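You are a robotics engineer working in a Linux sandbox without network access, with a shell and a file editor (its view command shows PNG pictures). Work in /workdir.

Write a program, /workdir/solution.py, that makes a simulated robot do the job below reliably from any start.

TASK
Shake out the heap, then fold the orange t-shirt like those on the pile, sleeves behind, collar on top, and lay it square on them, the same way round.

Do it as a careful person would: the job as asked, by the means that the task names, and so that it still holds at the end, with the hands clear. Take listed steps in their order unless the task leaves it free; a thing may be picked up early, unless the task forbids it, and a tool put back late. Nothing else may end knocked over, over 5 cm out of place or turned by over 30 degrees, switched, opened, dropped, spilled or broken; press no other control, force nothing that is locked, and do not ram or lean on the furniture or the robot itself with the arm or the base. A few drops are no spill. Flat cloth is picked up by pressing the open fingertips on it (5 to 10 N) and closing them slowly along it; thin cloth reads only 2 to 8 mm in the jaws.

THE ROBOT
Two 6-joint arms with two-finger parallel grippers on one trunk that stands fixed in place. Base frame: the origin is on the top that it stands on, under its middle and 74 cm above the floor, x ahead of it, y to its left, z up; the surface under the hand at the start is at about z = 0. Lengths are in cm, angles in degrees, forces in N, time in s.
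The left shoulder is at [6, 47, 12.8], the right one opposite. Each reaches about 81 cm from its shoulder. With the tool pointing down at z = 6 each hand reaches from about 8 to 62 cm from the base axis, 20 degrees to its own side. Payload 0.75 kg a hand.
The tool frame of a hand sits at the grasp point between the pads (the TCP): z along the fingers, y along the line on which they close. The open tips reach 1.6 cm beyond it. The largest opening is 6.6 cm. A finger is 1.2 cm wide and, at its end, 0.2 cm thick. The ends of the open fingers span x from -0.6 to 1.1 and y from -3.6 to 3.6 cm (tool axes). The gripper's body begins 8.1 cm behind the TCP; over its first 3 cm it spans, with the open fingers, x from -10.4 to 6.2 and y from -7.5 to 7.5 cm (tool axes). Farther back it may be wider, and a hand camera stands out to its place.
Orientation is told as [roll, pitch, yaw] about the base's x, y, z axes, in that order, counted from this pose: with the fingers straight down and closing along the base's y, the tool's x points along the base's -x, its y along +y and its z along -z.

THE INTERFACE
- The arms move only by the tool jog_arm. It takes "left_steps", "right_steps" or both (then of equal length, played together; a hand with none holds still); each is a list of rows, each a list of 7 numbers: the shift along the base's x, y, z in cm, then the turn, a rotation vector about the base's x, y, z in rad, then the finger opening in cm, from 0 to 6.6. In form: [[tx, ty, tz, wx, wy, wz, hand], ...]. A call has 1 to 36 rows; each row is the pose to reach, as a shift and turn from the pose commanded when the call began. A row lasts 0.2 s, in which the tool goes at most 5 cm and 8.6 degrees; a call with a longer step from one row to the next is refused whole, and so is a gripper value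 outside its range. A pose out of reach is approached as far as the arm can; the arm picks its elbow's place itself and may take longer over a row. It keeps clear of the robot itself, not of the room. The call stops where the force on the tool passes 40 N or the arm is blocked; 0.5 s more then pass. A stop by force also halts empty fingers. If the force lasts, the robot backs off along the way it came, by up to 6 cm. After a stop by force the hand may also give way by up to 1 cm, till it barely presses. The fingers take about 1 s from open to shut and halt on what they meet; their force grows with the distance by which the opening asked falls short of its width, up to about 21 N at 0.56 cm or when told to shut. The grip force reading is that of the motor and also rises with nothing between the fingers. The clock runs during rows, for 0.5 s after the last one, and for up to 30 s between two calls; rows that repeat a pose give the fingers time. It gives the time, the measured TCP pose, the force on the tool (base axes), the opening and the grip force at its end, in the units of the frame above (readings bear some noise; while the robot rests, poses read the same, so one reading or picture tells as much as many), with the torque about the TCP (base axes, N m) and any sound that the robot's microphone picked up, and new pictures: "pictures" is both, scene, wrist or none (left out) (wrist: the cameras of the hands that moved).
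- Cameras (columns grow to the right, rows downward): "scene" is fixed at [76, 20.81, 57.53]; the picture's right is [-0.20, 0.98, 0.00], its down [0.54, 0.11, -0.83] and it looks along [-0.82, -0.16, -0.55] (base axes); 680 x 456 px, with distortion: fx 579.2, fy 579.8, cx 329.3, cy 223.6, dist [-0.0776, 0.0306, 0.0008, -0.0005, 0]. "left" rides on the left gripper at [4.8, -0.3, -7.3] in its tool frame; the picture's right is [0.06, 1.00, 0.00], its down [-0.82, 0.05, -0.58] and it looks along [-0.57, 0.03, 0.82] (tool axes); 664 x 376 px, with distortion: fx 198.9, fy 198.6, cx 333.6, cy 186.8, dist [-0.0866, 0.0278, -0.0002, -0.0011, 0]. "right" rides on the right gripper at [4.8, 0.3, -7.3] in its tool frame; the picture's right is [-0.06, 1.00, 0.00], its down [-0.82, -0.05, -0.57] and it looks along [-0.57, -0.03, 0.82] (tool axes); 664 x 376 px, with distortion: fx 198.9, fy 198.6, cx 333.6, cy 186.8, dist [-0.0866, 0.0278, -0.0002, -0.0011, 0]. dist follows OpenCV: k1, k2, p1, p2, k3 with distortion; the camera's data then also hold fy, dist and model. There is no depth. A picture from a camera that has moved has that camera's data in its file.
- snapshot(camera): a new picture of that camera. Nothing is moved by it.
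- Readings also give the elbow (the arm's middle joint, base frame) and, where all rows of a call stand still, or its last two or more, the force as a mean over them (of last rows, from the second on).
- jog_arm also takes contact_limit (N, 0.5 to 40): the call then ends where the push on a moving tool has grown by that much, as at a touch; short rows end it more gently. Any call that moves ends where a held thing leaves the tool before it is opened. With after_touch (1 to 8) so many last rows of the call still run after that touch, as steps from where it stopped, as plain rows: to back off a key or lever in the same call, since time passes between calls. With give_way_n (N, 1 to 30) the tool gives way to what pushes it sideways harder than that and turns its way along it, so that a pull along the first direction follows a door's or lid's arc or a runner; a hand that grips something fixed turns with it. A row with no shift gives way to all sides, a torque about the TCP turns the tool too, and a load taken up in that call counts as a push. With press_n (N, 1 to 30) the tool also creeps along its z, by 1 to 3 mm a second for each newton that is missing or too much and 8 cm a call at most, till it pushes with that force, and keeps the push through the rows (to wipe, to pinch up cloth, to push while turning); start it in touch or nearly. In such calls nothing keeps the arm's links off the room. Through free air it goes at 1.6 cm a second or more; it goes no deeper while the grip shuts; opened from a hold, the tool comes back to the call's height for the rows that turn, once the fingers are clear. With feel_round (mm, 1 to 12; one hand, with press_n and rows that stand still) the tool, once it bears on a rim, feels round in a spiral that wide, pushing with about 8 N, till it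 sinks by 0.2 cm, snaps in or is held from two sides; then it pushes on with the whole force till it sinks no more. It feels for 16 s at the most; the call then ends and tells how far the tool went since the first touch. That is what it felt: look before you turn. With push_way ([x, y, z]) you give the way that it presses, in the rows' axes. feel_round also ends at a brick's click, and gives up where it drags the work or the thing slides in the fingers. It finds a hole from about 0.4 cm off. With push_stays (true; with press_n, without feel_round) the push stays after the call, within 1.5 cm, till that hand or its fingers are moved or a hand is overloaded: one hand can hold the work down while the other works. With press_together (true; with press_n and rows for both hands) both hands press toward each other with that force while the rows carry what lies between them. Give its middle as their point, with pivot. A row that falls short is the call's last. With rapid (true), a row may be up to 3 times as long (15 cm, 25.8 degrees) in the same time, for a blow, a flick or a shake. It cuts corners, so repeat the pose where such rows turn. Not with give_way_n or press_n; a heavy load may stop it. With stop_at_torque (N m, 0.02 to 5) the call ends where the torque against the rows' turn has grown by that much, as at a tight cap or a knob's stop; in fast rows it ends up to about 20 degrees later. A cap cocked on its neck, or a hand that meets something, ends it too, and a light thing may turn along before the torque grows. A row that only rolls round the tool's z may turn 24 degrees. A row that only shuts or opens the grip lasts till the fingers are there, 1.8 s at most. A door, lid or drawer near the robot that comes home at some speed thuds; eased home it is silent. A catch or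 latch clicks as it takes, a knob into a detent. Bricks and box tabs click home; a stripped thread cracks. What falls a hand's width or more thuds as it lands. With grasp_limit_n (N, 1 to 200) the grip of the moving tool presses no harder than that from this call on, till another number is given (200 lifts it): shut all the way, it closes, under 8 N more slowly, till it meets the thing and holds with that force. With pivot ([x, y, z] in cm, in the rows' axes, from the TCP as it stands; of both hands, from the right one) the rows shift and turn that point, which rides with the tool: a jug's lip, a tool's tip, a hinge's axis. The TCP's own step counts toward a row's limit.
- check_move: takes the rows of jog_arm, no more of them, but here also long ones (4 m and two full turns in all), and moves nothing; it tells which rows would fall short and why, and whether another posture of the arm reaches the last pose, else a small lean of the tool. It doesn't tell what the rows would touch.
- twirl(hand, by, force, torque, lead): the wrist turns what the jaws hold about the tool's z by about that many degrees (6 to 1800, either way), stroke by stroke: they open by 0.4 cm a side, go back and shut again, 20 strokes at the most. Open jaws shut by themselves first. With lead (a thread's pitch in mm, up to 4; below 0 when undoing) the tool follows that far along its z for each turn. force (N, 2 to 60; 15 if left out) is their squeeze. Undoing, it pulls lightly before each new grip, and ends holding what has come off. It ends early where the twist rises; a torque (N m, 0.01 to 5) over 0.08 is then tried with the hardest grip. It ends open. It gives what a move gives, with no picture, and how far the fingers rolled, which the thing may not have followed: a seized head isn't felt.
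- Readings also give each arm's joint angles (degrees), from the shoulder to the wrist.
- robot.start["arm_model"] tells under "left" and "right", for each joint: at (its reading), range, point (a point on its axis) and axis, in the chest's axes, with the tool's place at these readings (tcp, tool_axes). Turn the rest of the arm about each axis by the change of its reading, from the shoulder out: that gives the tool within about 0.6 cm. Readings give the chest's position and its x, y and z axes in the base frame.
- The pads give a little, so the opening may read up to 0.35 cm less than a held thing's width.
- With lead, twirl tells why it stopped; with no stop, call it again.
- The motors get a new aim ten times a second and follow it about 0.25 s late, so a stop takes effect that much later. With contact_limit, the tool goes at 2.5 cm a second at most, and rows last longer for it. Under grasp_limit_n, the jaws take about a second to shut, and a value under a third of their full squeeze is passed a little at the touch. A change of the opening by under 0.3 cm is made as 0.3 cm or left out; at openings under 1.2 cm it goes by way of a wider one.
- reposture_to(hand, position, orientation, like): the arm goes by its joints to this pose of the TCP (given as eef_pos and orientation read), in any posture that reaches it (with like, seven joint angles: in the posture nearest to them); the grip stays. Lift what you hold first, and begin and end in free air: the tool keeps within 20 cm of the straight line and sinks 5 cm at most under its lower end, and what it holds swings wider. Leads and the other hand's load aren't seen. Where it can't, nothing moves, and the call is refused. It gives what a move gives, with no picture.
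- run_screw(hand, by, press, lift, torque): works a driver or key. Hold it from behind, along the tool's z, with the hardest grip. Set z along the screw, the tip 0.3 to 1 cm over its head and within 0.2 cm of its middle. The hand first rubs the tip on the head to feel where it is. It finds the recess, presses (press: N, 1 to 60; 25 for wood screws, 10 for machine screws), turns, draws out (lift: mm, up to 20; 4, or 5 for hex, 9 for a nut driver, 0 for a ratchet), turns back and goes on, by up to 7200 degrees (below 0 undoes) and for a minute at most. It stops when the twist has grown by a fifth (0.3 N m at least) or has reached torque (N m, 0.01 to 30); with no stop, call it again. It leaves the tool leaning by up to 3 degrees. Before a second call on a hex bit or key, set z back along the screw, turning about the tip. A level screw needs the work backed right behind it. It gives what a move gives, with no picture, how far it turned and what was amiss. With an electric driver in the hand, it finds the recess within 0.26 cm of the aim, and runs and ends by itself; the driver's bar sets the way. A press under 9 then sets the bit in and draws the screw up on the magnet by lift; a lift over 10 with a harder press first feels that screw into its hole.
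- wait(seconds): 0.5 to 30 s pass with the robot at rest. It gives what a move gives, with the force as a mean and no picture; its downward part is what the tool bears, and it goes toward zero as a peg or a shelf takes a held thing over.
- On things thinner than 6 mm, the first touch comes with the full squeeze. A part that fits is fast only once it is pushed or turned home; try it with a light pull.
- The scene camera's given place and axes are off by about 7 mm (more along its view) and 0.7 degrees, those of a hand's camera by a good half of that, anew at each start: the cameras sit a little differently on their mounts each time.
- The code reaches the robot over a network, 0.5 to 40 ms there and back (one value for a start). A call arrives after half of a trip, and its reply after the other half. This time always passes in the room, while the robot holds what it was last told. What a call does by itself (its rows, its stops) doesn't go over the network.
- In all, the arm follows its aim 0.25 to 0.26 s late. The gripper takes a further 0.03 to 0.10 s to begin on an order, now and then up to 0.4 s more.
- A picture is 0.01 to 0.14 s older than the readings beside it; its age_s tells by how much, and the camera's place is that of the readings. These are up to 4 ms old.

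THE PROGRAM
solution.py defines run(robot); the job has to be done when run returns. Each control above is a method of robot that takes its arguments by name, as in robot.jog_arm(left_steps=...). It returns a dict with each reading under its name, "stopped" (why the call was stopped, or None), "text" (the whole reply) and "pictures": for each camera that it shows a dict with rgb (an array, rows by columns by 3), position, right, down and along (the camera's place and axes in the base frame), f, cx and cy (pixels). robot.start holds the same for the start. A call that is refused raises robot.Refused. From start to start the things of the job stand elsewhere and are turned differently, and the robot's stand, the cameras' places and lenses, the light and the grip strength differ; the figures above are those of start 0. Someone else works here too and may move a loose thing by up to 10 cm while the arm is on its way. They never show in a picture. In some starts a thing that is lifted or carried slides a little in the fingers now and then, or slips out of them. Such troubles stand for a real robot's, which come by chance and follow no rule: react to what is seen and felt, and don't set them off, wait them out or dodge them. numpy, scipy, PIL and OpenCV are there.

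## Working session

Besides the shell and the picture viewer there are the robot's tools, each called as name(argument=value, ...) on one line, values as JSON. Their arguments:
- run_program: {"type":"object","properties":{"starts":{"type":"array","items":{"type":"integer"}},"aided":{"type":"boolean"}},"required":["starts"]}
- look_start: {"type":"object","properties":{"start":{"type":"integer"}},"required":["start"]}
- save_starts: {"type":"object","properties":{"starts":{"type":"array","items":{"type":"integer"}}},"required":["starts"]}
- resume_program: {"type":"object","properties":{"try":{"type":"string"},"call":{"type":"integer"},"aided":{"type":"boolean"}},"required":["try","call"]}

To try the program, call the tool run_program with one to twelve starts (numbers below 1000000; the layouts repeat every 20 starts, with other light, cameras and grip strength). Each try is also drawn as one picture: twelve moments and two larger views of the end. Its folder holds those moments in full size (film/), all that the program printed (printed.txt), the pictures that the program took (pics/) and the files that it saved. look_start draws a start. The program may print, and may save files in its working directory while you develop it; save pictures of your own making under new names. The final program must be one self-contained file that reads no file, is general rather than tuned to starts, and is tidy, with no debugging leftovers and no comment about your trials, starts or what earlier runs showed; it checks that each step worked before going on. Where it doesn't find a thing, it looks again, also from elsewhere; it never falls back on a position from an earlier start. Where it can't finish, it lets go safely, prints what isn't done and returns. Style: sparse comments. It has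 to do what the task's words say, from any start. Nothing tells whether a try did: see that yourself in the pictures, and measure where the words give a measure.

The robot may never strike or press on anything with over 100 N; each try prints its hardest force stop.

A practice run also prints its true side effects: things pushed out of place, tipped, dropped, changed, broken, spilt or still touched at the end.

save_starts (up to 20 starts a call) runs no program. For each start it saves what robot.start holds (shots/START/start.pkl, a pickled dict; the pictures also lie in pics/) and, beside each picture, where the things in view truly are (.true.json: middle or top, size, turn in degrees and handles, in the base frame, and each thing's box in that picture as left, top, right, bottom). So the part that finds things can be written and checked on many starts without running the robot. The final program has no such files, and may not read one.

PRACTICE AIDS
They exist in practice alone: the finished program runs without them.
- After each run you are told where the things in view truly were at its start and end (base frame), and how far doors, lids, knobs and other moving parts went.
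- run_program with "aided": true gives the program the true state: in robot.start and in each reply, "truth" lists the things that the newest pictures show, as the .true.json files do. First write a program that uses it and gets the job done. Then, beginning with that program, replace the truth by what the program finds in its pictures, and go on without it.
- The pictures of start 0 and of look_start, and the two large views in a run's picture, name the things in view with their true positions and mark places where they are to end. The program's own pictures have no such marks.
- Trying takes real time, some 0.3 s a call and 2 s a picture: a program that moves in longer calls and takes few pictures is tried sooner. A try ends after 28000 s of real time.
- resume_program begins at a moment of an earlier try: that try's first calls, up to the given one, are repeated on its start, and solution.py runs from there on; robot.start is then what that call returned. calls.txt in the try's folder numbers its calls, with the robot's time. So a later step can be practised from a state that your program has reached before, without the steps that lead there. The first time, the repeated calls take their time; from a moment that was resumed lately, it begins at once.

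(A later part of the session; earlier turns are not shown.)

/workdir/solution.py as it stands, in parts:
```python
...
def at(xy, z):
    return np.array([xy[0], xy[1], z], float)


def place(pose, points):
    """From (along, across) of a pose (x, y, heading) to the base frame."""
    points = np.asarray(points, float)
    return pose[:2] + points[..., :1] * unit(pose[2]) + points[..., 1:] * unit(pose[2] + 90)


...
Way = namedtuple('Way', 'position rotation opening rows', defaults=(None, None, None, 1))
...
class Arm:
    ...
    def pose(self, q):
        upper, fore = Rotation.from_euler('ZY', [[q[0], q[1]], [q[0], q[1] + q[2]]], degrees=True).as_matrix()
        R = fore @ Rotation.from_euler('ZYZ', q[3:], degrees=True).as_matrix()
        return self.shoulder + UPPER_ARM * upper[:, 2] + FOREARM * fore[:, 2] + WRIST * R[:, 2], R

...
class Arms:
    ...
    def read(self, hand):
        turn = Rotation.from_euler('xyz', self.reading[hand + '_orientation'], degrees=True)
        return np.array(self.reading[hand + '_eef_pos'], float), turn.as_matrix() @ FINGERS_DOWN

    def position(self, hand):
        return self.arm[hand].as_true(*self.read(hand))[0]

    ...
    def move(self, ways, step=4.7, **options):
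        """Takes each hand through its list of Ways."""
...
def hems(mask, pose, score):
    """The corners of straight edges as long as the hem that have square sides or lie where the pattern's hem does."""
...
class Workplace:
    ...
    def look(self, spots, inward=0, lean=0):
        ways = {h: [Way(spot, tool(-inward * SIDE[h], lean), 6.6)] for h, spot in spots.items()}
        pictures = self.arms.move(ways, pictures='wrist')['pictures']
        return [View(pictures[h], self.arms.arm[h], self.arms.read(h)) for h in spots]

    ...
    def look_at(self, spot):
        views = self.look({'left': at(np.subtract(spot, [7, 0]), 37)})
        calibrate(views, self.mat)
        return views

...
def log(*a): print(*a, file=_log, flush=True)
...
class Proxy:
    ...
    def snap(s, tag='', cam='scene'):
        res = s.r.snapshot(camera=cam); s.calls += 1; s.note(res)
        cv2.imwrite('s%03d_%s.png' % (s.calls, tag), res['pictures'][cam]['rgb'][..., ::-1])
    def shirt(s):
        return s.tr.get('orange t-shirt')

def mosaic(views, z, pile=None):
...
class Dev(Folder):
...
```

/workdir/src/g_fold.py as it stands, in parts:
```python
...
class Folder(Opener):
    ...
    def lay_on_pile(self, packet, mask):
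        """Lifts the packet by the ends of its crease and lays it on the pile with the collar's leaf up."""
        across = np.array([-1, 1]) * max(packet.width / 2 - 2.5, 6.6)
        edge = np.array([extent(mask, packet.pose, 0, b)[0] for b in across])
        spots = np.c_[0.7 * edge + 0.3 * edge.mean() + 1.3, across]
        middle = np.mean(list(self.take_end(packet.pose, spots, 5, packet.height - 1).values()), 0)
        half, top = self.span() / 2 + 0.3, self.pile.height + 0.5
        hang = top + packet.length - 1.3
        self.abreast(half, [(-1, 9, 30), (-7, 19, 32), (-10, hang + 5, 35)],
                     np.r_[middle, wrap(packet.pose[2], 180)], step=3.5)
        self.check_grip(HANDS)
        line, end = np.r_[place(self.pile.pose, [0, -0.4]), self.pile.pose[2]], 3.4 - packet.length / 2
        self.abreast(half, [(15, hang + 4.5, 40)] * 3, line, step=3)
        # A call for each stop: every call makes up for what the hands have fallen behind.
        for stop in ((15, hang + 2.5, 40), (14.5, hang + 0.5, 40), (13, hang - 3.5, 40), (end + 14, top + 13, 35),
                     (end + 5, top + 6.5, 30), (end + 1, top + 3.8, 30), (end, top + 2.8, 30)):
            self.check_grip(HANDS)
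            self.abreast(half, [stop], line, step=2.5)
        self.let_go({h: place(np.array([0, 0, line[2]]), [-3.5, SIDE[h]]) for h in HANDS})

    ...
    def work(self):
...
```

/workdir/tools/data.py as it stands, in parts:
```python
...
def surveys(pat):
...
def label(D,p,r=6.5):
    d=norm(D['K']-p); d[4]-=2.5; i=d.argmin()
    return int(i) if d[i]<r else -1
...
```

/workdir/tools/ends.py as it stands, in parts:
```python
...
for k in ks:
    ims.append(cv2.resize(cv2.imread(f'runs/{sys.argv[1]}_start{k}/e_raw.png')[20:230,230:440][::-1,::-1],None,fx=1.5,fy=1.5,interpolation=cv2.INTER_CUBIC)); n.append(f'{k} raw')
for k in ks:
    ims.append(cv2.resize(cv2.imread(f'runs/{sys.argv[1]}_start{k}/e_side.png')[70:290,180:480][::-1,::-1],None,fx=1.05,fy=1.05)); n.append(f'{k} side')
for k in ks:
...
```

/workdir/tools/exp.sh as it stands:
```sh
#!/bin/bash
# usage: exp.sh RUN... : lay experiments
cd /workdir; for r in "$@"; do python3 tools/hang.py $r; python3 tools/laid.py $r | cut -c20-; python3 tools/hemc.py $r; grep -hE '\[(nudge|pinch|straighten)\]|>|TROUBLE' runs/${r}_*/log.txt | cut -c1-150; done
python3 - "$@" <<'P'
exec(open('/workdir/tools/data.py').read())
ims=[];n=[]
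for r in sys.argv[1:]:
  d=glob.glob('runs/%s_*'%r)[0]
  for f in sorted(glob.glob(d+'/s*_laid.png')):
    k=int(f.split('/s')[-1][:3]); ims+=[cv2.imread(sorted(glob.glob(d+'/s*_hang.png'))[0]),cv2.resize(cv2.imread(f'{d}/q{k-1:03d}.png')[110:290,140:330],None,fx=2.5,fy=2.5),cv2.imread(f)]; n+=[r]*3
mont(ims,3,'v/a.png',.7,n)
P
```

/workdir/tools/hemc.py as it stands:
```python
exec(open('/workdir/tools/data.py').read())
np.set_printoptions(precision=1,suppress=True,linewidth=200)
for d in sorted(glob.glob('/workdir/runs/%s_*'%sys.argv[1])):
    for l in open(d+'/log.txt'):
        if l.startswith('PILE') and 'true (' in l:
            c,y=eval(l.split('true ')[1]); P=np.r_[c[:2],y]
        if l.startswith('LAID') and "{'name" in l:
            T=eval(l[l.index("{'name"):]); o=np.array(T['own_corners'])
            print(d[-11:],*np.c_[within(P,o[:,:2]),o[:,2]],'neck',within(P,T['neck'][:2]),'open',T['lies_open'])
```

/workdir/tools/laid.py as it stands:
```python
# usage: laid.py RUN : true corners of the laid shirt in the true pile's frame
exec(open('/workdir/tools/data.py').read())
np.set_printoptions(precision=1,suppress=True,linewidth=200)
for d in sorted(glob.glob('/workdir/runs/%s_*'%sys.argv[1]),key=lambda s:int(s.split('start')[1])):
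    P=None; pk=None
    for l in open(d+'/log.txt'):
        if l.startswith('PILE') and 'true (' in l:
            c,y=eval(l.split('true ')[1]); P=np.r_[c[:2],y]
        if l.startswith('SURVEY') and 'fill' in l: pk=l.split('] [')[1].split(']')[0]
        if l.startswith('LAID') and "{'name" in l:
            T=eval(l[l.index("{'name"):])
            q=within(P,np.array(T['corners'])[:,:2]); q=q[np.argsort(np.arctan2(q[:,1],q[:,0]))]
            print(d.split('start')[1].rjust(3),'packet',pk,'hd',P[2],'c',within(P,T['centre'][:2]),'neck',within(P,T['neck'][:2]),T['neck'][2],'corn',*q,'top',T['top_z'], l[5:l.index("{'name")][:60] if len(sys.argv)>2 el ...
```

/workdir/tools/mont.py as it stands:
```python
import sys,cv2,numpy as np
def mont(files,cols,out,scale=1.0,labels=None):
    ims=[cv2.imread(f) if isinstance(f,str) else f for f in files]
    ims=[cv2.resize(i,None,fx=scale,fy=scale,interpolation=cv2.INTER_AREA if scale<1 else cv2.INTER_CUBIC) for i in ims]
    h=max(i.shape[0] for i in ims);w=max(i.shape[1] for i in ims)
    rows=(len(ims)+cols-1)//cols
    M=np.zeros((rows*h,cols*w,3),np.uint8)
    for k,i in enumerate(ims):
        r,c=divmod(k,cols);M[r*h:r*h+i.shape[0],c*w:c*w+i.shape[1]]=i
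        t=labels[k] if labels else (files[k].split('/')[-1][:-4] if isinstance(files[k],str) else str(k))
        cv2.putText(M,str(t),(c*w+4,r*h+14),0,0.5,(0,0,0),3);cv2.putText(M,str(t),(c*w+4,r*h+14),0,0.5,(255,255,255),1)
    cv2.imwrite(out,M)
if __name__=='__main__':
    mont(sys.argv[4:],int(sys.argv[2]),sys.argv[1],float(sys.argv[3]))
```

View /workdir/v/a.png

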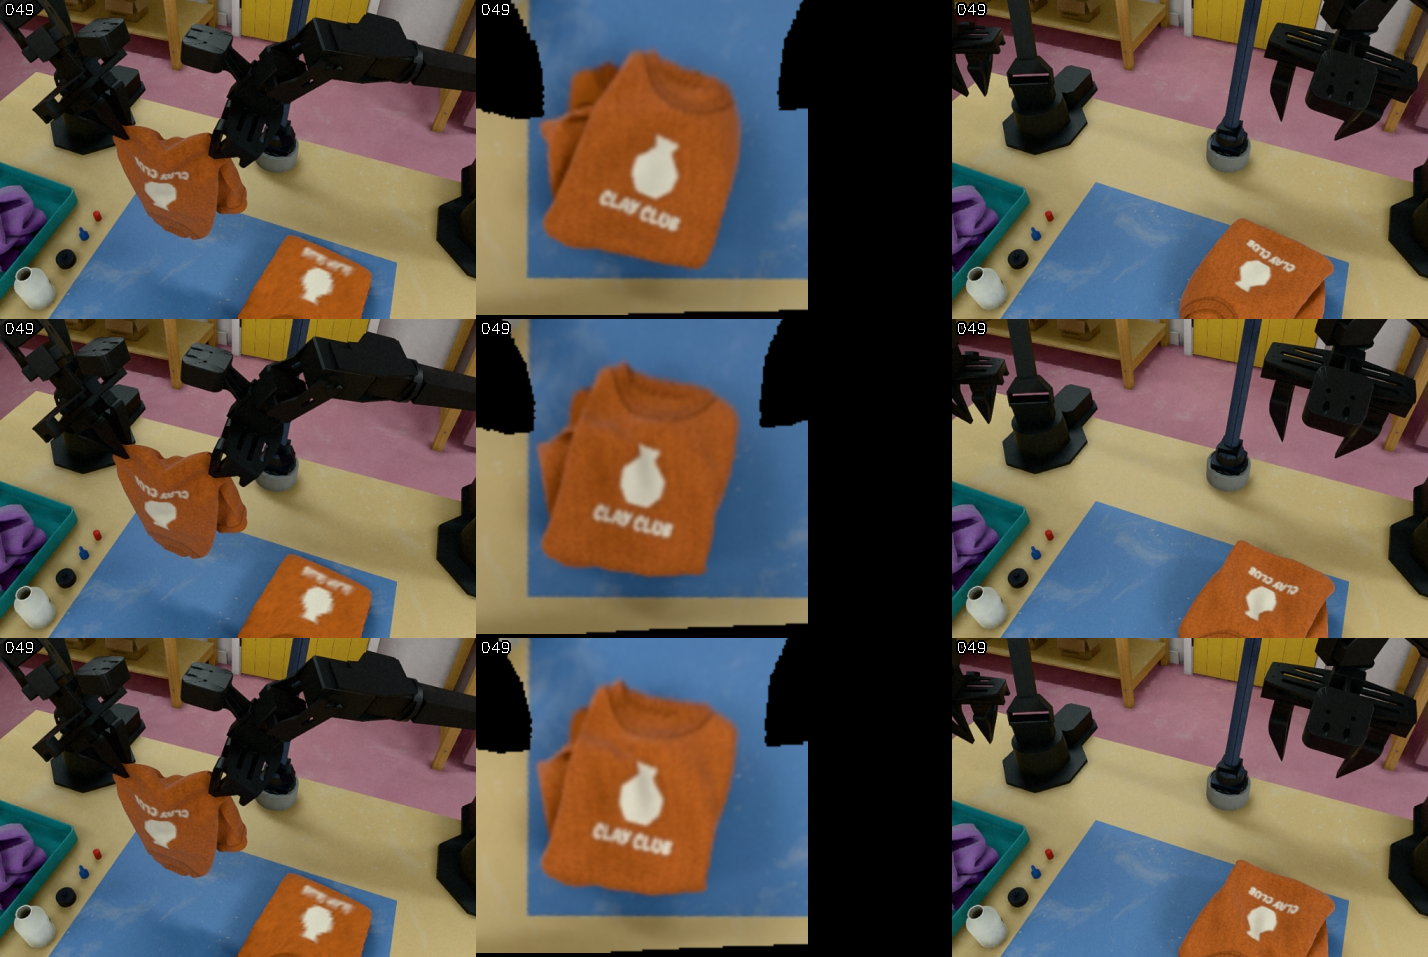

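```bash
cd /workdir && for r in 043 044 045 046 047 048 049; do echo "== $r"; grep -h 'spots = np.c_' runs/${r}_*/solution.py | cut -c1-120; python3 tools/hang.py $r | cut -c1-200; grep -hE '\[(pinch|set_down)\]' runs/${r}_*/log.txt | head -4 | cut -c1-140; done; cat tools/hang.py; cat /tmp/v.txt; python3 - <<'E'
exec(open('/workdir/tools/data.py').read())
ims=[];n=[]
for r in '043 044 045 046 047 048 049'.split():
  d=glob.glob('runs/%s_*'%r)[0]
  f=sorted(glob.glob(d+'/s*_laid.png'))[0]; k=int(f.split('/s')[-1][:3])
  ims+=[cv2.resize(cv2.imread(sorted(glob.glob(d+'/s*_hang.png'))[0])[140:380,130:390],None,fx=1.5,fy=1.5)]; n+=[r]
for r in '043 044 045 046 047 048 049'.split():
  d=glob.glob('runs/%s_*'%r)[0]
  f=sorted(glob.glob(d+'/s*_laid.png'))[0]; k=int(f.split('/s')[-1][:3])
  ims+=[cv2.resize(cv2.imread(f'{d}/q{k-1:03d}.png')[110:290,140:330],None,fx=2,fy=2)]; n+=[r]
for o in 'o101 o110 o115'.split():
  for f in glob.glob(f'runs/042_start60/{o}.png'): ims+=[cv2.resize(cv2.imread(f)[80:300,250:450],None,fx=1.6,fy=1.6)]; n+=[o]
mont(ims,7,'v/a.png',.7,n)
E
ls runs/042_start60/o*.png
```

```text
== 043
        spots = np.c_[edge + V['square'] * (edge.mean() - edge) + V['inset'], across]
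60    1.4, -3.1,-24.2 dz-0.2 |   1.4, -1.1,-23.9 dz 1.0 |   4.3, -2.9,-22.2 dz-0.0 |  13.5, -2.6,-16.2 dz 2.2 |  20.7, -5.4, -3.3 dz-0.8 rot  0 mid [-9.9 -0.6] => [10.9 -5.9] err [-0.6 -0.1] 0
60   => [10.7 -3.1] err [-0.6 -0.1] 0
60   => [10.6  0.1] err [-0.6 -0.1] 0
#2 [set_down] t=330.1 r=6 n=15 l [40.2  0.9  6.5] [ -2 -28 -92] F[1 0 1] w3.29 | r [ 40.8 -15.2   6.2] [  0 -30  92] F[1 0 2] w3.37
#3 [set_down] t=331.6 r=13 n=2 l [40.3  0.7  2.9] [  0 -28 -91] F[-2  3  2] w3.23 | r [ 40.6 -15.1   3.1] [ -1 -30  92] F[2 0 2] w3.37
#4 [pinch] t=339.9 r=67 n=9 l [40.6 -0.3  2.2] [  0 -29 -91] F[-1  3  8] w1.46 | r [ 40.5 -14.4   2.5] [ -1 -30  92] F[-3 -1  7] w0.84
#5 [pinch] t=341.3 r=77 n=2 l [40.3  0.1  2.7] [ -1 -27 -90] F[ 3 -2 -2] w0.71 | r [ 40.1 -14.7   3.7] [  1 -29  91] F[ 1  0 -4] w0.39
== 044
        spots = np.c_[edge + V['square'] * (edge.mean() - edge) + V['inset'], across]
60    0.9, -1.5,-21.0 dz 0.4 |   1.3, -0.7,-20.9 dz 0.5 |   1.3, -1.5,-20.9 dz-0.1 |   9.9, -0.4,-16.3 dz 2.0 |  17.6, -2.6, -3.1 dz-0.5 rot -0 mid [-9.8 -0.4] => [ 7.7 -3.3] err [-0.6  0. ] 0
#2 [set_down] t=330.4 r=5 n=16 l [40.5  1.   6.5] [ -2 -28 -97] F[1 0 1] w6.16 | r [ 38.6 -15.4   6.3] [  0 -30  86] F[1 0 3] w5.89
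#3 [set_down] t=331.3 r=9 n=2 l [40.9  0.7  3.1] [ -1 -29 -97] F[1 0 3] w6.16 | r [ 38.9 -15.2   3.1] [ -1 -30  86] F[2 0 2] w5.89
#4 [pinch] t=337.0 r=46 n=9 l [40.6 -0.6  1.9] [  0 -29 -97] F[-1  2  8] w1.75 | r [ 38.5 -14.4   2.5] [  0 -30  86] F[-4 -1  8] w1.57
#5 [pinch] t=338.5 r=54 n=2 l [40.4 -0.2  2.6] [ -2 -27 -96] F[ 1 -1 -3] w1.16 | r [ 38.3 -14.8   3.9] [  1 -29  86] F[ 0  1 -4] w0.99
== 045
        spots = np.c_[edge + V['square'] * (edge.mean() - edge) + V['inset'], across]
60    0.8, -2.7,-22.6 dz 0.0 |   2.8, -1.7,-22.3 dz 0.8 |   2.2, -1.9,-22.1 dz 0.2 |  10.8, -1.4,-16.5 dz 2.0 |  18.8, -4.5, -2.8 dz-0.9 rot  0 mid [-9.8 -0.4] => [ 8.9 -4.9] err [-0.6  0. ] 0
#2 [set_down] t=330.8 r=5 n=16 l [40.6  1.1  6.5] [ -2 -28 -97] F[1 0 1] w3.89 | r [ 38.8 -15.4   6.3] [  0 -30  86] F[1 0 3] w3.98
#3 [set_down] t=331.7 r=9 n=2 l [41.2  0.7  3.1] [  0 -29 -97] F[ 1 -1  3] w3.89 | r [ 39.1 -15.2   3. ] [ -1 -30  86] F[1 0 2] w3.98
#4 [pinch] t=336.2 r=35 n=9 l [41.  -0.3  2.1] [  0 -29 -97] F[-2  3  8] w1.37 | r [ 38.8 -14.6   2.5] [ -1 -30  86] F[-2 -1  7] w0.97
#5 [pinch] t=337.7 r=43 n=2 l [40.9 -0.1  2.9] [ -2 -27 -96] F[ 6 -6 -2] w0.66 | r [ 38.5 -14.9   3.8] [  1 -29  85] F[ 0  0 -4] w0.9
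== 046
        spots = np.c_[edge + V['square'] * (edge.mean() - edge) + V['inset'], across]
60    0.3, -1.7,-20.5 dz 0.1 |   1.2, -0.9,-20.4 dz 0.7 |   0.5, -1.0,-20.5 dz 0.3 |   9.9, -0.1,-16.1 dz 1.9 |  16.8, -2.3, -3.3 dz-0.6 rot -0 mid [-9.7 -0.4] => [ 7.1 -2.8] err [-0.6  0. ] 0
#2 [set_down] t=330.2 r=6 n=16 l [39.7  1.   6.7] [ -2 -28 -97] F[1 0 1] w5.96 | r [ 37.9 -15.4   6.3] [  0 -30  86] F[1 0 2] w5.89
#3 [set_down] t=331.3 r=10 n=2 l [40.3  0.6  3. ] [  0 -28 -97] F[ 1 -1  3] w5.96 | r [ 38.2 -15.3   3. ] [ -1 -30  86] F[2 0 3] w5.89
#4 [pinch] t=340.4 r=60 n=9 l [39.9 -0.6  1.9] [  0 -29 -97] F[-4  4  8] w1.82 | r [ 37.9 -14.5   2.4] [ -1 -30  86] F[-3 -1  8] w1.68
#5 [pinch] t=341.8 r=70 n=2 l [39.7 -0.2  2.6] [ -2 -27 -96] F[ 4 -4 -2] w0.77 | r [ 37.7 -15.    3.8] [  1 -28  85] F[ 2  2 -3] w0.9
== 047
        spots = np.c_[edge + V['square'] * (edge.mean() - edge) + V['inset'], across]
60    0.0, -1.0,-21.3 dz-0.1 |   0.7,  0.2,-21.2 dz 1.0 |   0.9, -0.9,-21.2 dz-0.1 |   6.3, -0.1,-16.3 dz 2.2 |  17.6, -2.5, -3.2 dz-0.4 rot -0 mid [-7.  -0.4] => [10.5 -2.9] err [-0.6  0. ] 0
#2 [set_down] t=330.1 r=5 n=15 l [39.3  0.9  6.4] [ -2 -28 -91] F[1 0 1] w6.57 | r [ 39.5 -15.4   6.1] [  0 -31  92] F[1 0 2] w6.59
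#3 [set_down] t=331.2 r=9 n=2 l [39.8  0.6  3.3] [  0 -29 -91] F[1 0 3] w6.57 | r [ 39.6 -15.    3. ] [ -1 -30  92] F[1 0 2] w6.59
#4 [pinch] t=337.4 r=45 n=9 l [39.5 -0.6  2. ] [  0 -29 -91] F[-2  3  9] w1.6 | r [ 39.3 -14.1   2.5] [ -1 -30  92] F[-3 -1  8] w1.43
#5 [pinch] t=338.8 r=53 n=2 l [39.3 -0.1  2.8] [ -1 -27 -90] F[ 3 -3 -3] w0.99 | r [ 39.1 -14.7   3.7] [  1 -29  91] F[ 1  0 -4] w0.76
== 048
        spots = np.c_[edge + V['square'] * (edge.mean() - edge) + V['inset'], across]
60    0.6, -1.3,-21.2 dz 0.0 |   2.0,  0.3,-21.1 dz 1.0 |   1.1, -1.3,-21.1 dz-0.5 |   7.5, -0.3,-16.2 dz 2.3 |  17.4, -1.0, -3.1 dz-0.3 rot -1 mid [-6.9 -0.4] => [10.4 -1.9] err [-0.6  0. ] 0
60   => [10.7  0.4] err [-0.6  0. ] 0
#2 [set_down] t=330.1 r=5 n=15 l [40.1  0.8  6.6] [ -2 -28 -91] F[1 0 1] w6.16 | r [ 39.3 -15.3   6.2] [  0 -30  86] F[1 0 2] w5.89
#3 [set_down] t=331.0 r=9 n=2 l [40.6  0.7  3.1] [  0 -28 -91] F[ 2 -1  3] w6.16 | r [ 39.2 -15.2   3.2] [ -1 -30  86] F[1 0 2] w5.89
#4 [pinch] t=336.8 r=47 n=9 l [40.4 -0.5  2. ] [  0 -29 -91] F[-3  4  8] w1.68 | r [ 38.9 -14.3   2.5] [  0 -30  86] F[-5 -2  7] w1.39
#5 [pinch] t=338.2 r=56 n=2 l [40.1 -0.1  2.6] [ -1 -27 -90] F[ 5 -5 -2] w1.18 | r [ 38.7 -14.8   3.6] [  1 -29  85] F[ 0  0 -3] w0.84
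== 049
        spots = np.c_[0.7 * edge + 0.3 * edge.mean() + 1.3, across]
60    1.1, -2.1,-22.6 dz 0.4 |   2.9, -1.9,-22.1 dz 0.7 |   2.2, -1.8,-22.0 dz 0.4 |   9.2, -1.6,-16.5 dz 1.7 |  19.2, -4.3, -2.8 dz-0.8 rot -0 mid [-8.7 -0.3] => [10.5 -4.8] err [-0.6  0. ] 0
60   => [11.2 -1.7] err [-0.6  0. ] 0
60   => [11.2 -1.2] err [-0.6  0. ] 0
#2 [set_down] t=330.3 r=6 n=16 l [40.2  1.   6.6] [ -2 -28 -97] F[1 0 1] w5.05 | r [ 39.1 -15.4   6.3] [  0 -30  86] F[1 0 2] w4.9
#3 [set_down] t=331.2 r=10 n=2 l [40.9  0.7  3. ] [ -1 -28 -97] F[1 0 3] w5.05 | r [ 39.4 -15.1   3. ] [ -1 -30  86] F[2 0 2] w4.9
#4 [pinch] t=336.7 r=47 n=9 l [40.6 -0.5  2. ] [  0 -29 -97] F[-2  3  8] w1.54 | r [ 39.2 -14.3   2.5] [ -1 -30  86] F[-4 -1  7] w1.13
#5 [pinch] t=338.2 r=57 n=2 l [40.5 -0.   2.5] [ -2 -27 -96] F[ 2 -2 -3] w0.85 | r [ 39.  -14.8   3.6] [  1 -29  85] F[ 1  0 -4] w0.8
exec(open('/workdir/tools/data.py').read())
np.set_printoptions(precision=1,suppress=True,linewidth=220)
for d in sorted(glob.glob('runs/%s_*'%sys.argv[1])):
    out=[]; v=""
    for l in open(d+'/log.txt'):
        if l.startswith('VARIANT'): v=l.split()[1]
        if l.startswith('PILE') and 'true (' in l:
            c,y=eval(l.split('true ')[1]); P=np.r_[c[:2],y]; M=np.array(re.findall(r'\[([^\]]*)\]',l)[0].split(),float)
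        if l.startswith('HANG') or l.startswith('PRE lay'):
            m=re.search(r'(\[\[.*\]\]) (.*)',l); H=np.array(eval(m.group(1))); n=eval(m.group(2))
            hd=heading(H[0]-H[1])-90; q=within(np.r_[H.mean(0)[:2],hd],n[:2])
            out.append('%5.1f,%5.1f,%5.1f dz%4.1f'%(q[0],q[1],n[2]-H.mean(0)[2],H[0,2]-H[1,2])+(' rot%3.0f mid %s'%(hd-P[2],within(P,H.mean(0)[:2])) if l[0]=='P' else ''))
        if l.startswith('LAID') and "{'name" in l:
            T=eval(l[l.index("{'name"):]); print(d[-2:],v,' | '.join(out),'=>',within(P,T['neck'][:2]),'err',within(P,M[:2]),round(M[2]-P[2])); out=[]
dict(square=0.4,inset=1.4,opening=6,end=5.0,pa=7.5,pb=5.5)
runs/042_start60/o008.png
runs/042_start60/o018.png
runs/042_start60/o031.png
runs/042_start60/o045.png
runs/042_start60/o059.png
runs/042_start60/o067.png
runs/042_start60/o075.png
runs/042_start60/o083.png
runs/042_start60/o091.png
runs/042_start60/o099.png
runs/042_start60/o109.png
runs/042_start60/o115.png
runs/042_start60/o171.png
runs/042_start60/o181.png
runs/042_start60/o194.png
runs/042_start60/o204.png
```

View /workdir/v/a.png

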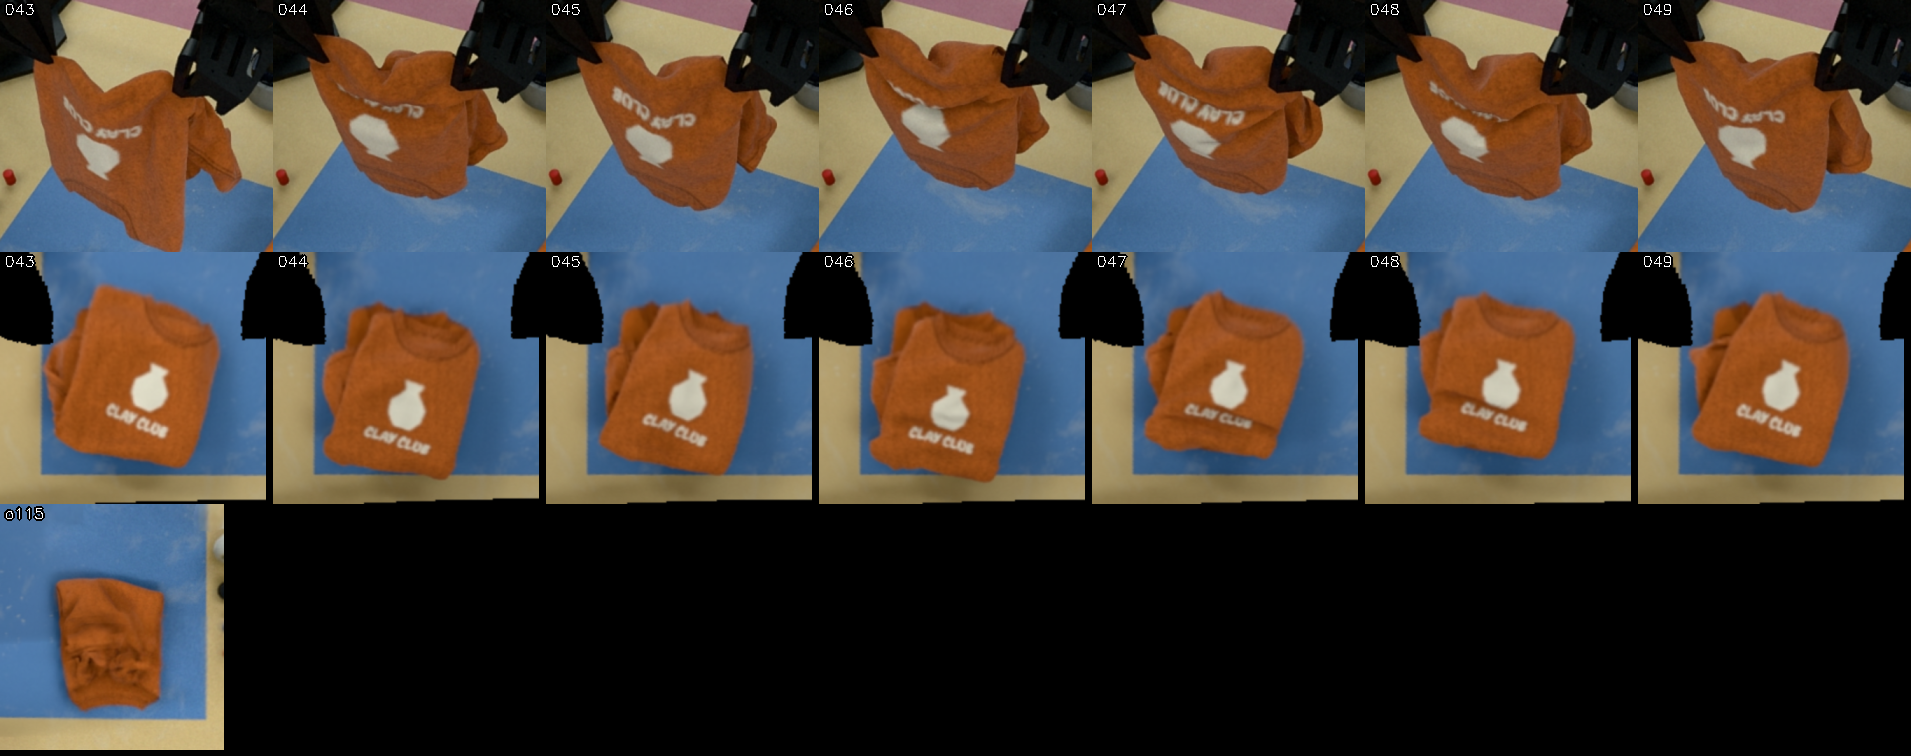

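```bash
cd /workdir && sed -i 's|half, top = self.span() / 2 + 0.3, self.pile.height + 0.5|half, top = self.span() / 2 + 1.1, self.pile.height + 0.5|' src/g_fold.py && tools/build.sh z2
```

```text
(no output)
```

resume_program(try="042_start60", call=125, aided=true)

```text
start 60: the program ran to its end; ended at 374 s after 30 calls; force stops 0; side effects: club pile was pushed out of place; picture: runs/050_start60/film.png
truly, at the start (base frame, cm): orange t-shirt middle [29.5, 8.0, 3.2], its own corners (two of the hem, then the upper outer ends) [[22.5, 7.8, 0.2], [28.6, 7.9, 0.2], [32.5, -1.6, 0.1], [23.8, 16.0, 0.5]], the middle of its top edge [37.9, 8.2, 0.3], 19% lying open; folded orange t-shirt middle [34.8, 32.9, 3.1], turned -85.0 degrees; folded orange t-shirt middle [35.0, 32.3, 1.0], turned -88.0 degrees; trailer nozzle middle [35.0, -28.8, 1.7], turned -90.0 degrees; nozzle cap middle [30.2, -28.8, 1.0], turned -90.0 degrees; trailer lid middle [40.8, -28.8, 1.3], turned -90.0 degrees; slip trailer bottle middle [48.5, -28.8, 4.2], turned -90.0 degrees; shirt basket middle [62.8, 44.6, 3.0], turned -86.0 degrees
truly, at the end (base frame, cm): orange t-shirt middle [31.3, 16.1, 5.4], its own corners (two of the hem, then the upper outer ends) [[38.4, 23.0, 5.3], [37.3, 8.6, 4.5], [34.1, 18.1, 6.3], [35.8, 20.3, 5.0]], the middle of its top edge [43.7, 13.3, 4.4], 32% lying open; nozzle cap middle [30.2, -28.8, 1.0], turned -90.0 degrees; trailer nozzle middle [35.0, -28.8, 1.7], turned -90.0 degrees; purple towel middle [40.4, -45.8, 2.4], its own corners [[32.3, -47.5, 0.7], [42.9, -38.2, 0.8], [54.0, -48.1, 0.7], [34.3, -56.0, 1.0]], 30% lying open; trailer lid middle [40.8, -28.8, 1.3], turned -90.0 degrees; teal tray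 middle [42.0, -46.5, 2.0], turned 0.0 degrees; slip trailer bottle middle [48.5, -28.8, 4.2], turned -90.0 degrees; folded orange t-shirt middle [33.0, 15.8, 3.1], turned -99.0 degrees; folded orange t-shirt middle [33.5, 15.4, 1.0], turned -98.0 degrees
```

```bash
cd /workdir && tools/exp.sh 050; grep -h '^LAID' runs/050_*/log.txt | cut -c1-75; grep lay_on_pile runs/050_*/log.txt | cut -c1-150
```

```text
60    1.0, -1.9,-22.3 dz 0.2 |   1.6, -0.9,-22.1 dz 0.9 |   1.1, -1.9,-22.1 dz-0.1 |   7.2, -1.1,-16.5 dz 1.8 |  19.2, -3.5, -3.1 dz-0.9 rot -0 mid [-8.6 -0.4] => [10.3 -4.3] err [-0.6 -0.1] 0
60   => [11.  -0.8] err [-0.6 -0.1] 0
-9.0 c [-2.2 -1.1] neck [10.3 -4.3] 4.3 corn [-11.9  -9.8] [  8.2 -11.4] [10.3  4.4] [-11.1   8.8] top 7.9 
-9.0 c [-1.7  0. ] neck [11.  -0.8] 4.4 corn [-10.4  -9.7] [  9.1 -10.5] [10.7  7.2] [-11.4   8.9] top 8.1 
050_start60 [4.7 5.7 5.4] [ 5.1 -7.1  4.8] [0.5 1.  6.4] [1.7 3.5 5.5] neck [10.3 -4.3] open 0.31
050_start60 [4.2 8.  5.3] [ 5.4 -6.4  4.5] [0.7 2.4 6.3] [2.1 4.9 5. ] neck [11.  -0.8] open 0.32
#4 [pinch] t=336.8 r=46 n=9 l [40.6 -0.4  2. ] [  0 -29 -97] F[-3  4  8] w1.2 | r [ 39.2 -14.4   2.5] [ -1 -30  86] F[-5 -2  7] w1.18
#5 [pinch] t=338.2 r=57 n=2 l [40.4 -0.   2.5] [ -2 -27 -96] F[ 2 -2 -3] w0.85 | r [ 38.9 -14.7   3.6] [  0 -29  86] F[ 1  2 -4] w0.85
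#26 [straighten] t=368.6 r=221 n=13 l [40.5 20.4  6.1] [  -1    2 -103] F[ 4 -7  4] w0.0
#27 [straighten] t=369.7 r=231 n=3 l [40.9 21.4 15.2] [  -2    2 -102] F[ 1  0 -2] w0.0
LAID (np.float64(2.6), array([-0.9, -5.2]), array([32.1, 15.1, -8.5])) {'na
LAID (np.float64(1.6), array([ 0.3, -0.3]), array([ 32.2,  16.1, -11.7])) {
#6 [lay_on_pile] t=340.8 r=74 n=10 l [30.6 -0.1 30.9] [  2 -33 -84] F[ 0 -2 -4] w0.84 | r [ 31.3 -15.7  30.6] [ -1 -35  90] F[ 0  1 -3] w0.85
#8 [lay_on_pile] t=343.8 r=96 n=12 l [48.  21.9 31.5] [ -1 -40 -95] F[-8  1 -4] w0.84 | r [45.3  5.  30.6] [-10 -57  83] F[1 2 2] w0.84
#10 [lay_on_pile] t=345.0 r=104 n=3 l [48.5 21.7 27.6] [ -2 -38 -95] F[ 7 -3  2] w0.84 | r [45.6  5.  27.9] [ -6 -53  80] F[-7 -7 -4] w0.84
#11 [lay_on_pile] t=345.9 r=109 n=2 l [47.9 21.8 25.7] [ -2 -38 -95] F[ 9 -3  2] w0.84 | r [44.8  5.2 26.1] [ -4 -49  80] F[-8 -6 -4] w0.84
#12 [lay_on_pile] t=346.9 r=114 n=2 l [46.2 22.1 22.1] [ -1 -38 -95] F[ 7 -4  1] w0.84 | r [43.4  5.3 22.1] [ -4 -40  79] F[-6 -6 -3] w0.84
#14 [lay_on_pile] t=348.3 r=125 n=4 l [39.  23.1 17.4] [ -1 -34 -97] F[ 6 -3  0] w0.84 | r [36.4  6.5 15.4] [ -1 -33  78] F[ 6 10  0] w0.84
#16 [lay_on_pile] t=349.9 r=138 n=5 l [30.3 24.6 11. ] [  0 -29 -97] F[ 4 -6 -1] w0.84 | r [27.5  7.7 10.4] [ -2 -30  79] F[ 4 10 -2] w0.85
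#17 [lay_on_pile] t=351.0 r=147 n=3 l [26.4 25.1  8. ] [  0 -29 -97] F[ 5 -3  0] w0.85 | r [23.7  8.3  8.1] [ -2 -30  79] F[2 9 0] w0.85
#18 [lay_on_pile] t=351.8 r=153 n=1 l [25.5 25.2  7. ] [  0 -29 -97] F[ 4 -3  2] w0.85 | r [22.7  8.6  7.6] [ -1 -31  79] F[1 4 2] w0.85
PRE lay_on_pile [[25.73, 25.01, 7.05], [23.08, 8.55, 7.96]] [42.8, 10.3, 4.4]
```

View /workdir/v/a.png

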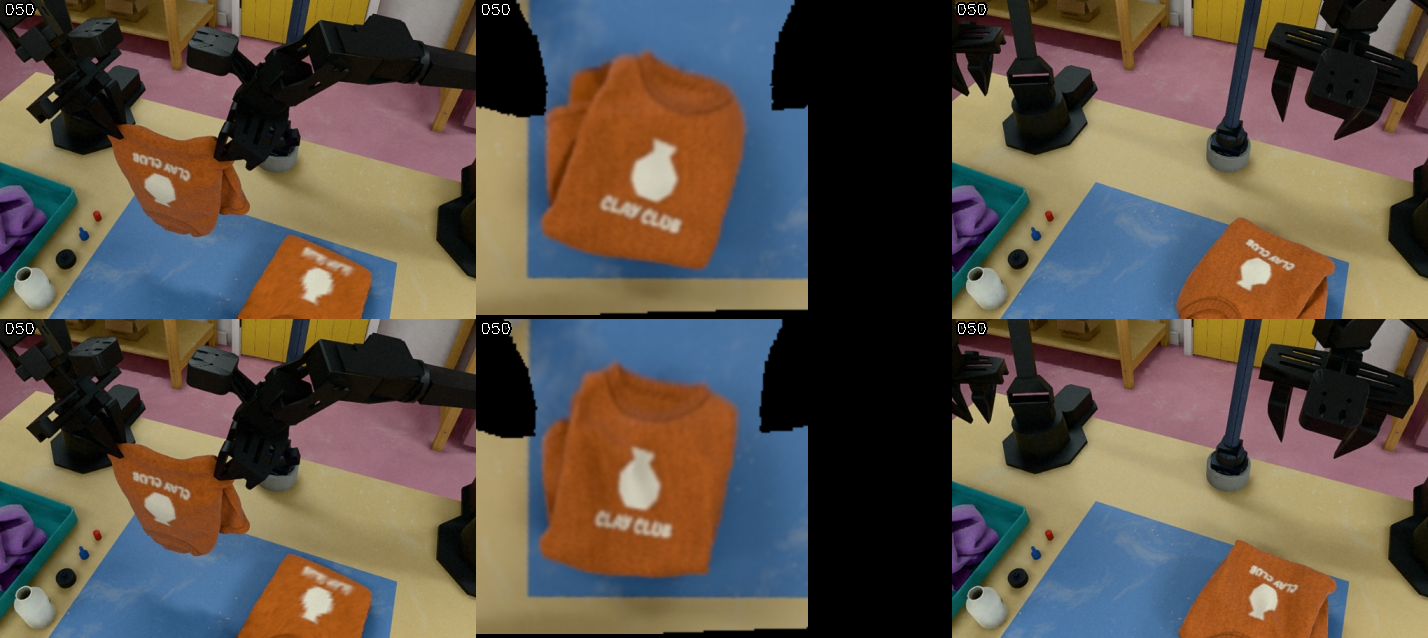

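```bash
cd /workdir && sed -i 's|self.span() / 2 + 1.1, self.pile|self.span() / 2 + 1.0, self.pile|' src/g_fold.py && cat > src/z1.py <<'E'
LAST_START, GIVE_UP = 640, 950
def inspect(job):
    try:
        views = job.look_at(job.pile.pose[:2]); cv2.imwrite('e_top.png', mosaic(views, 6.0)); cv2.imwrite('e_raw.png', views[0].rgb[..., ::-1])
        views = job.look({'left': at(place(job.pile.pose, [-4, -17]), 14)}, -70, 25); cv2.imwrite('e_side.png', views[0].rgb[..., ::-1])
        job.arms.move({'left': [Way(at(job.arms.position('left'), 24))]})
    except Exception as e: log('INSPECT', repr(e))
def run(robot):
    job = Dev(robot)
    try: job.work()
    except Exception:
        import traceback; log('CRASH', traceback.format_exc()); print('CRASH')
    inspect(job); job.px.snap('end'); log('END', job.px.shirt())
E
tools/build.sh z1; grep -n "V\[" solution.py; cat tools/kin.py | head -60; cat > /tmp/h4.py <<'E'
exec(open('/workdir/tools/data.py').read())
S=surveys('038 042'); g=b=0
for D in S:
    for a,c in hems(D['mask'],D['pose'],D['score']):
        ok=sorted([label(D,a.point,5),label(D,c.point,5)])==[0,1]; g+=ok; b+=not ok
        if not ok: print(D['name'])
print(g,b)
E
python3 /tmp/h4.py
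```

```text
exec(open('/workdir/tools/fake.py').read())
import traceback
class K(Folder):
    def let_go(s,w):
        super().let_go(w); who=sys._getframe(1).f_code.co_name
        if len(sys.argv)>1 and len(w)==2: print('   ',who,*[(s.arms.position(h).round(),np.round(s.arms.reading[h+'_orientation'])) for h in w])
    def survey(s,z=.6):
        s.look_over_mat(); m=s.script.pop(0) if len(s.script)>1 else s.script[0]; return Sight(m,False)
    def misfit(s,m): return 0,np.zeros(2),s.pile
    def print_shows(s): return rng.random()<.5
    def find_pile(s): s.look({'left': at(s.pile.pose[:2]-[7,0],37)})
    def slide_packet(s,packet,goal):
        d=goal[:2]-packet.pose[:2]; turn=np.clip(wrap(goal[2]-packet.pose[2]),-90,90) if norm(d)<9 else 0
        s.script=[filled(rectangle(np.r_[goal[:2],packet.pose[2]+turn],22.5,19))]; return super().slide_packet(packet,goal)
print_on=lambda v,p: None
rng=np.random.default_rng(0); V=globals().get('V',{}); V.update(globals().get('VARIANTS',[{}])[-1])
for mat,pile in (((32,-7.5),(25.5,26.5,12)),((42,2.5),(32.6,45.7,11)),((42,-7.5),(31.8,26.6,22)),((42,-7.5),(35.4,35,-20)),((42,2.5),(31.5,34.9,22))):
  for ang in (0,180):
    j=K(Proxy(Fake())); j.mat=np.r_[mat,0,48,55]; j.pile=Block(np.array(pile,float),22.2,18.3,3.6); BAD.clear()
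    for a in j.arms.arm.values(): a.offsets=rng.normal(size=6)*[1.5,.6,.6,5,2,2]
    j.make_room()
    pose=np.array([35.5,j.lane,ang]); flat=filled(place(pose,PATTERN)); strip=filled(rectangle(pose,43.5,19))
    try:
        j.script=[flat]; sight=j.survey()
        j.shake_out('left',[j.stance('left',(30,0),0)]); j.shake_out('right',[j.stance('right',(30,0),0)])
        j.open_further(sight,pose,.7,None); j.taken=['tip']; j.open_further(sight,pose,.7,None); assert j.taken[-1]=='hem'
        for w in (21,14,9):
            for o in (0,1): j.spread([j.facing(np.array([20,j.lane+w]),np.array([20,j.lane-w]))],o,w==14)
        t0=j.arms.reading['t']
        a,b=within(pose,np.dstack([GX,GY])).transpose(2,0,1)
        j.script=[flat&~((a<0)&(b>9.5)),flat&~((a<0)&(abs(b)>9.5)),flat&~((a<0)&(abs(b)>9.5))&(b<9.5),strip,filled(rectangle(np.r_[place(pose,[10.5,0]),ang],22.5,19))]
        j.stack(*j.ready_packet(*j.fold_in_half(j.fold_sides(flat,pose),ang))); t1=j.arms.reading['t']; j.take_off_pile(); j.arms.move({"left":[Way(opening=0)]}); j.put_down(); j.put_pile_back()
        print(mat,pile,ang,'t',round(t1-t0),BAD[:3])
    except Exception: print(mat,pile,ang,traceback.format_exc()[-700:])
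61 0
```

```bash
cd /workdir && sed -i 's|def misfit(s,m): return 0,np.zeros(2),s.pile|def misfit(s,m): s.n=getattr(s,"n",0)+1; return 0,np.array([0,[0,5,-5,2][s.n%4]]),s.pile|' tools/kin.py && time python3 tools/kin.py; rm -rf dev/src_051; cp -r src dev/src_051
```

```text
(32, -7.5) (25.5, 26.5, 12) 0 t 218 []
(32, -7.5) (25.5, 26.5, 12) 180 t 174 []
(42, 2.5) (32.6, 45.7, 11) 0 t 208 []
(42, 2.5) (32.6, 45.7, 11) 180 t 178 []
(42, -7.5) (31.8, 26.6, 22) 0 t 196 []
(42, -7.5) (31.8, 26.6, 22) 180 t 153 []
(42, -7.5) (35.4, 35, -20) 0 t 198 []
(42, -7.5) (35.4, 35, -20) 180 t 167 []
(42, 2.5) (31.5, 34.9, 22) 0 t 196 []
(42, 2.5) (31.5, 34.9, 22) 180 t 165 []
real	0m24.160s
user	0m24.187s
sys	0m0.091s
```

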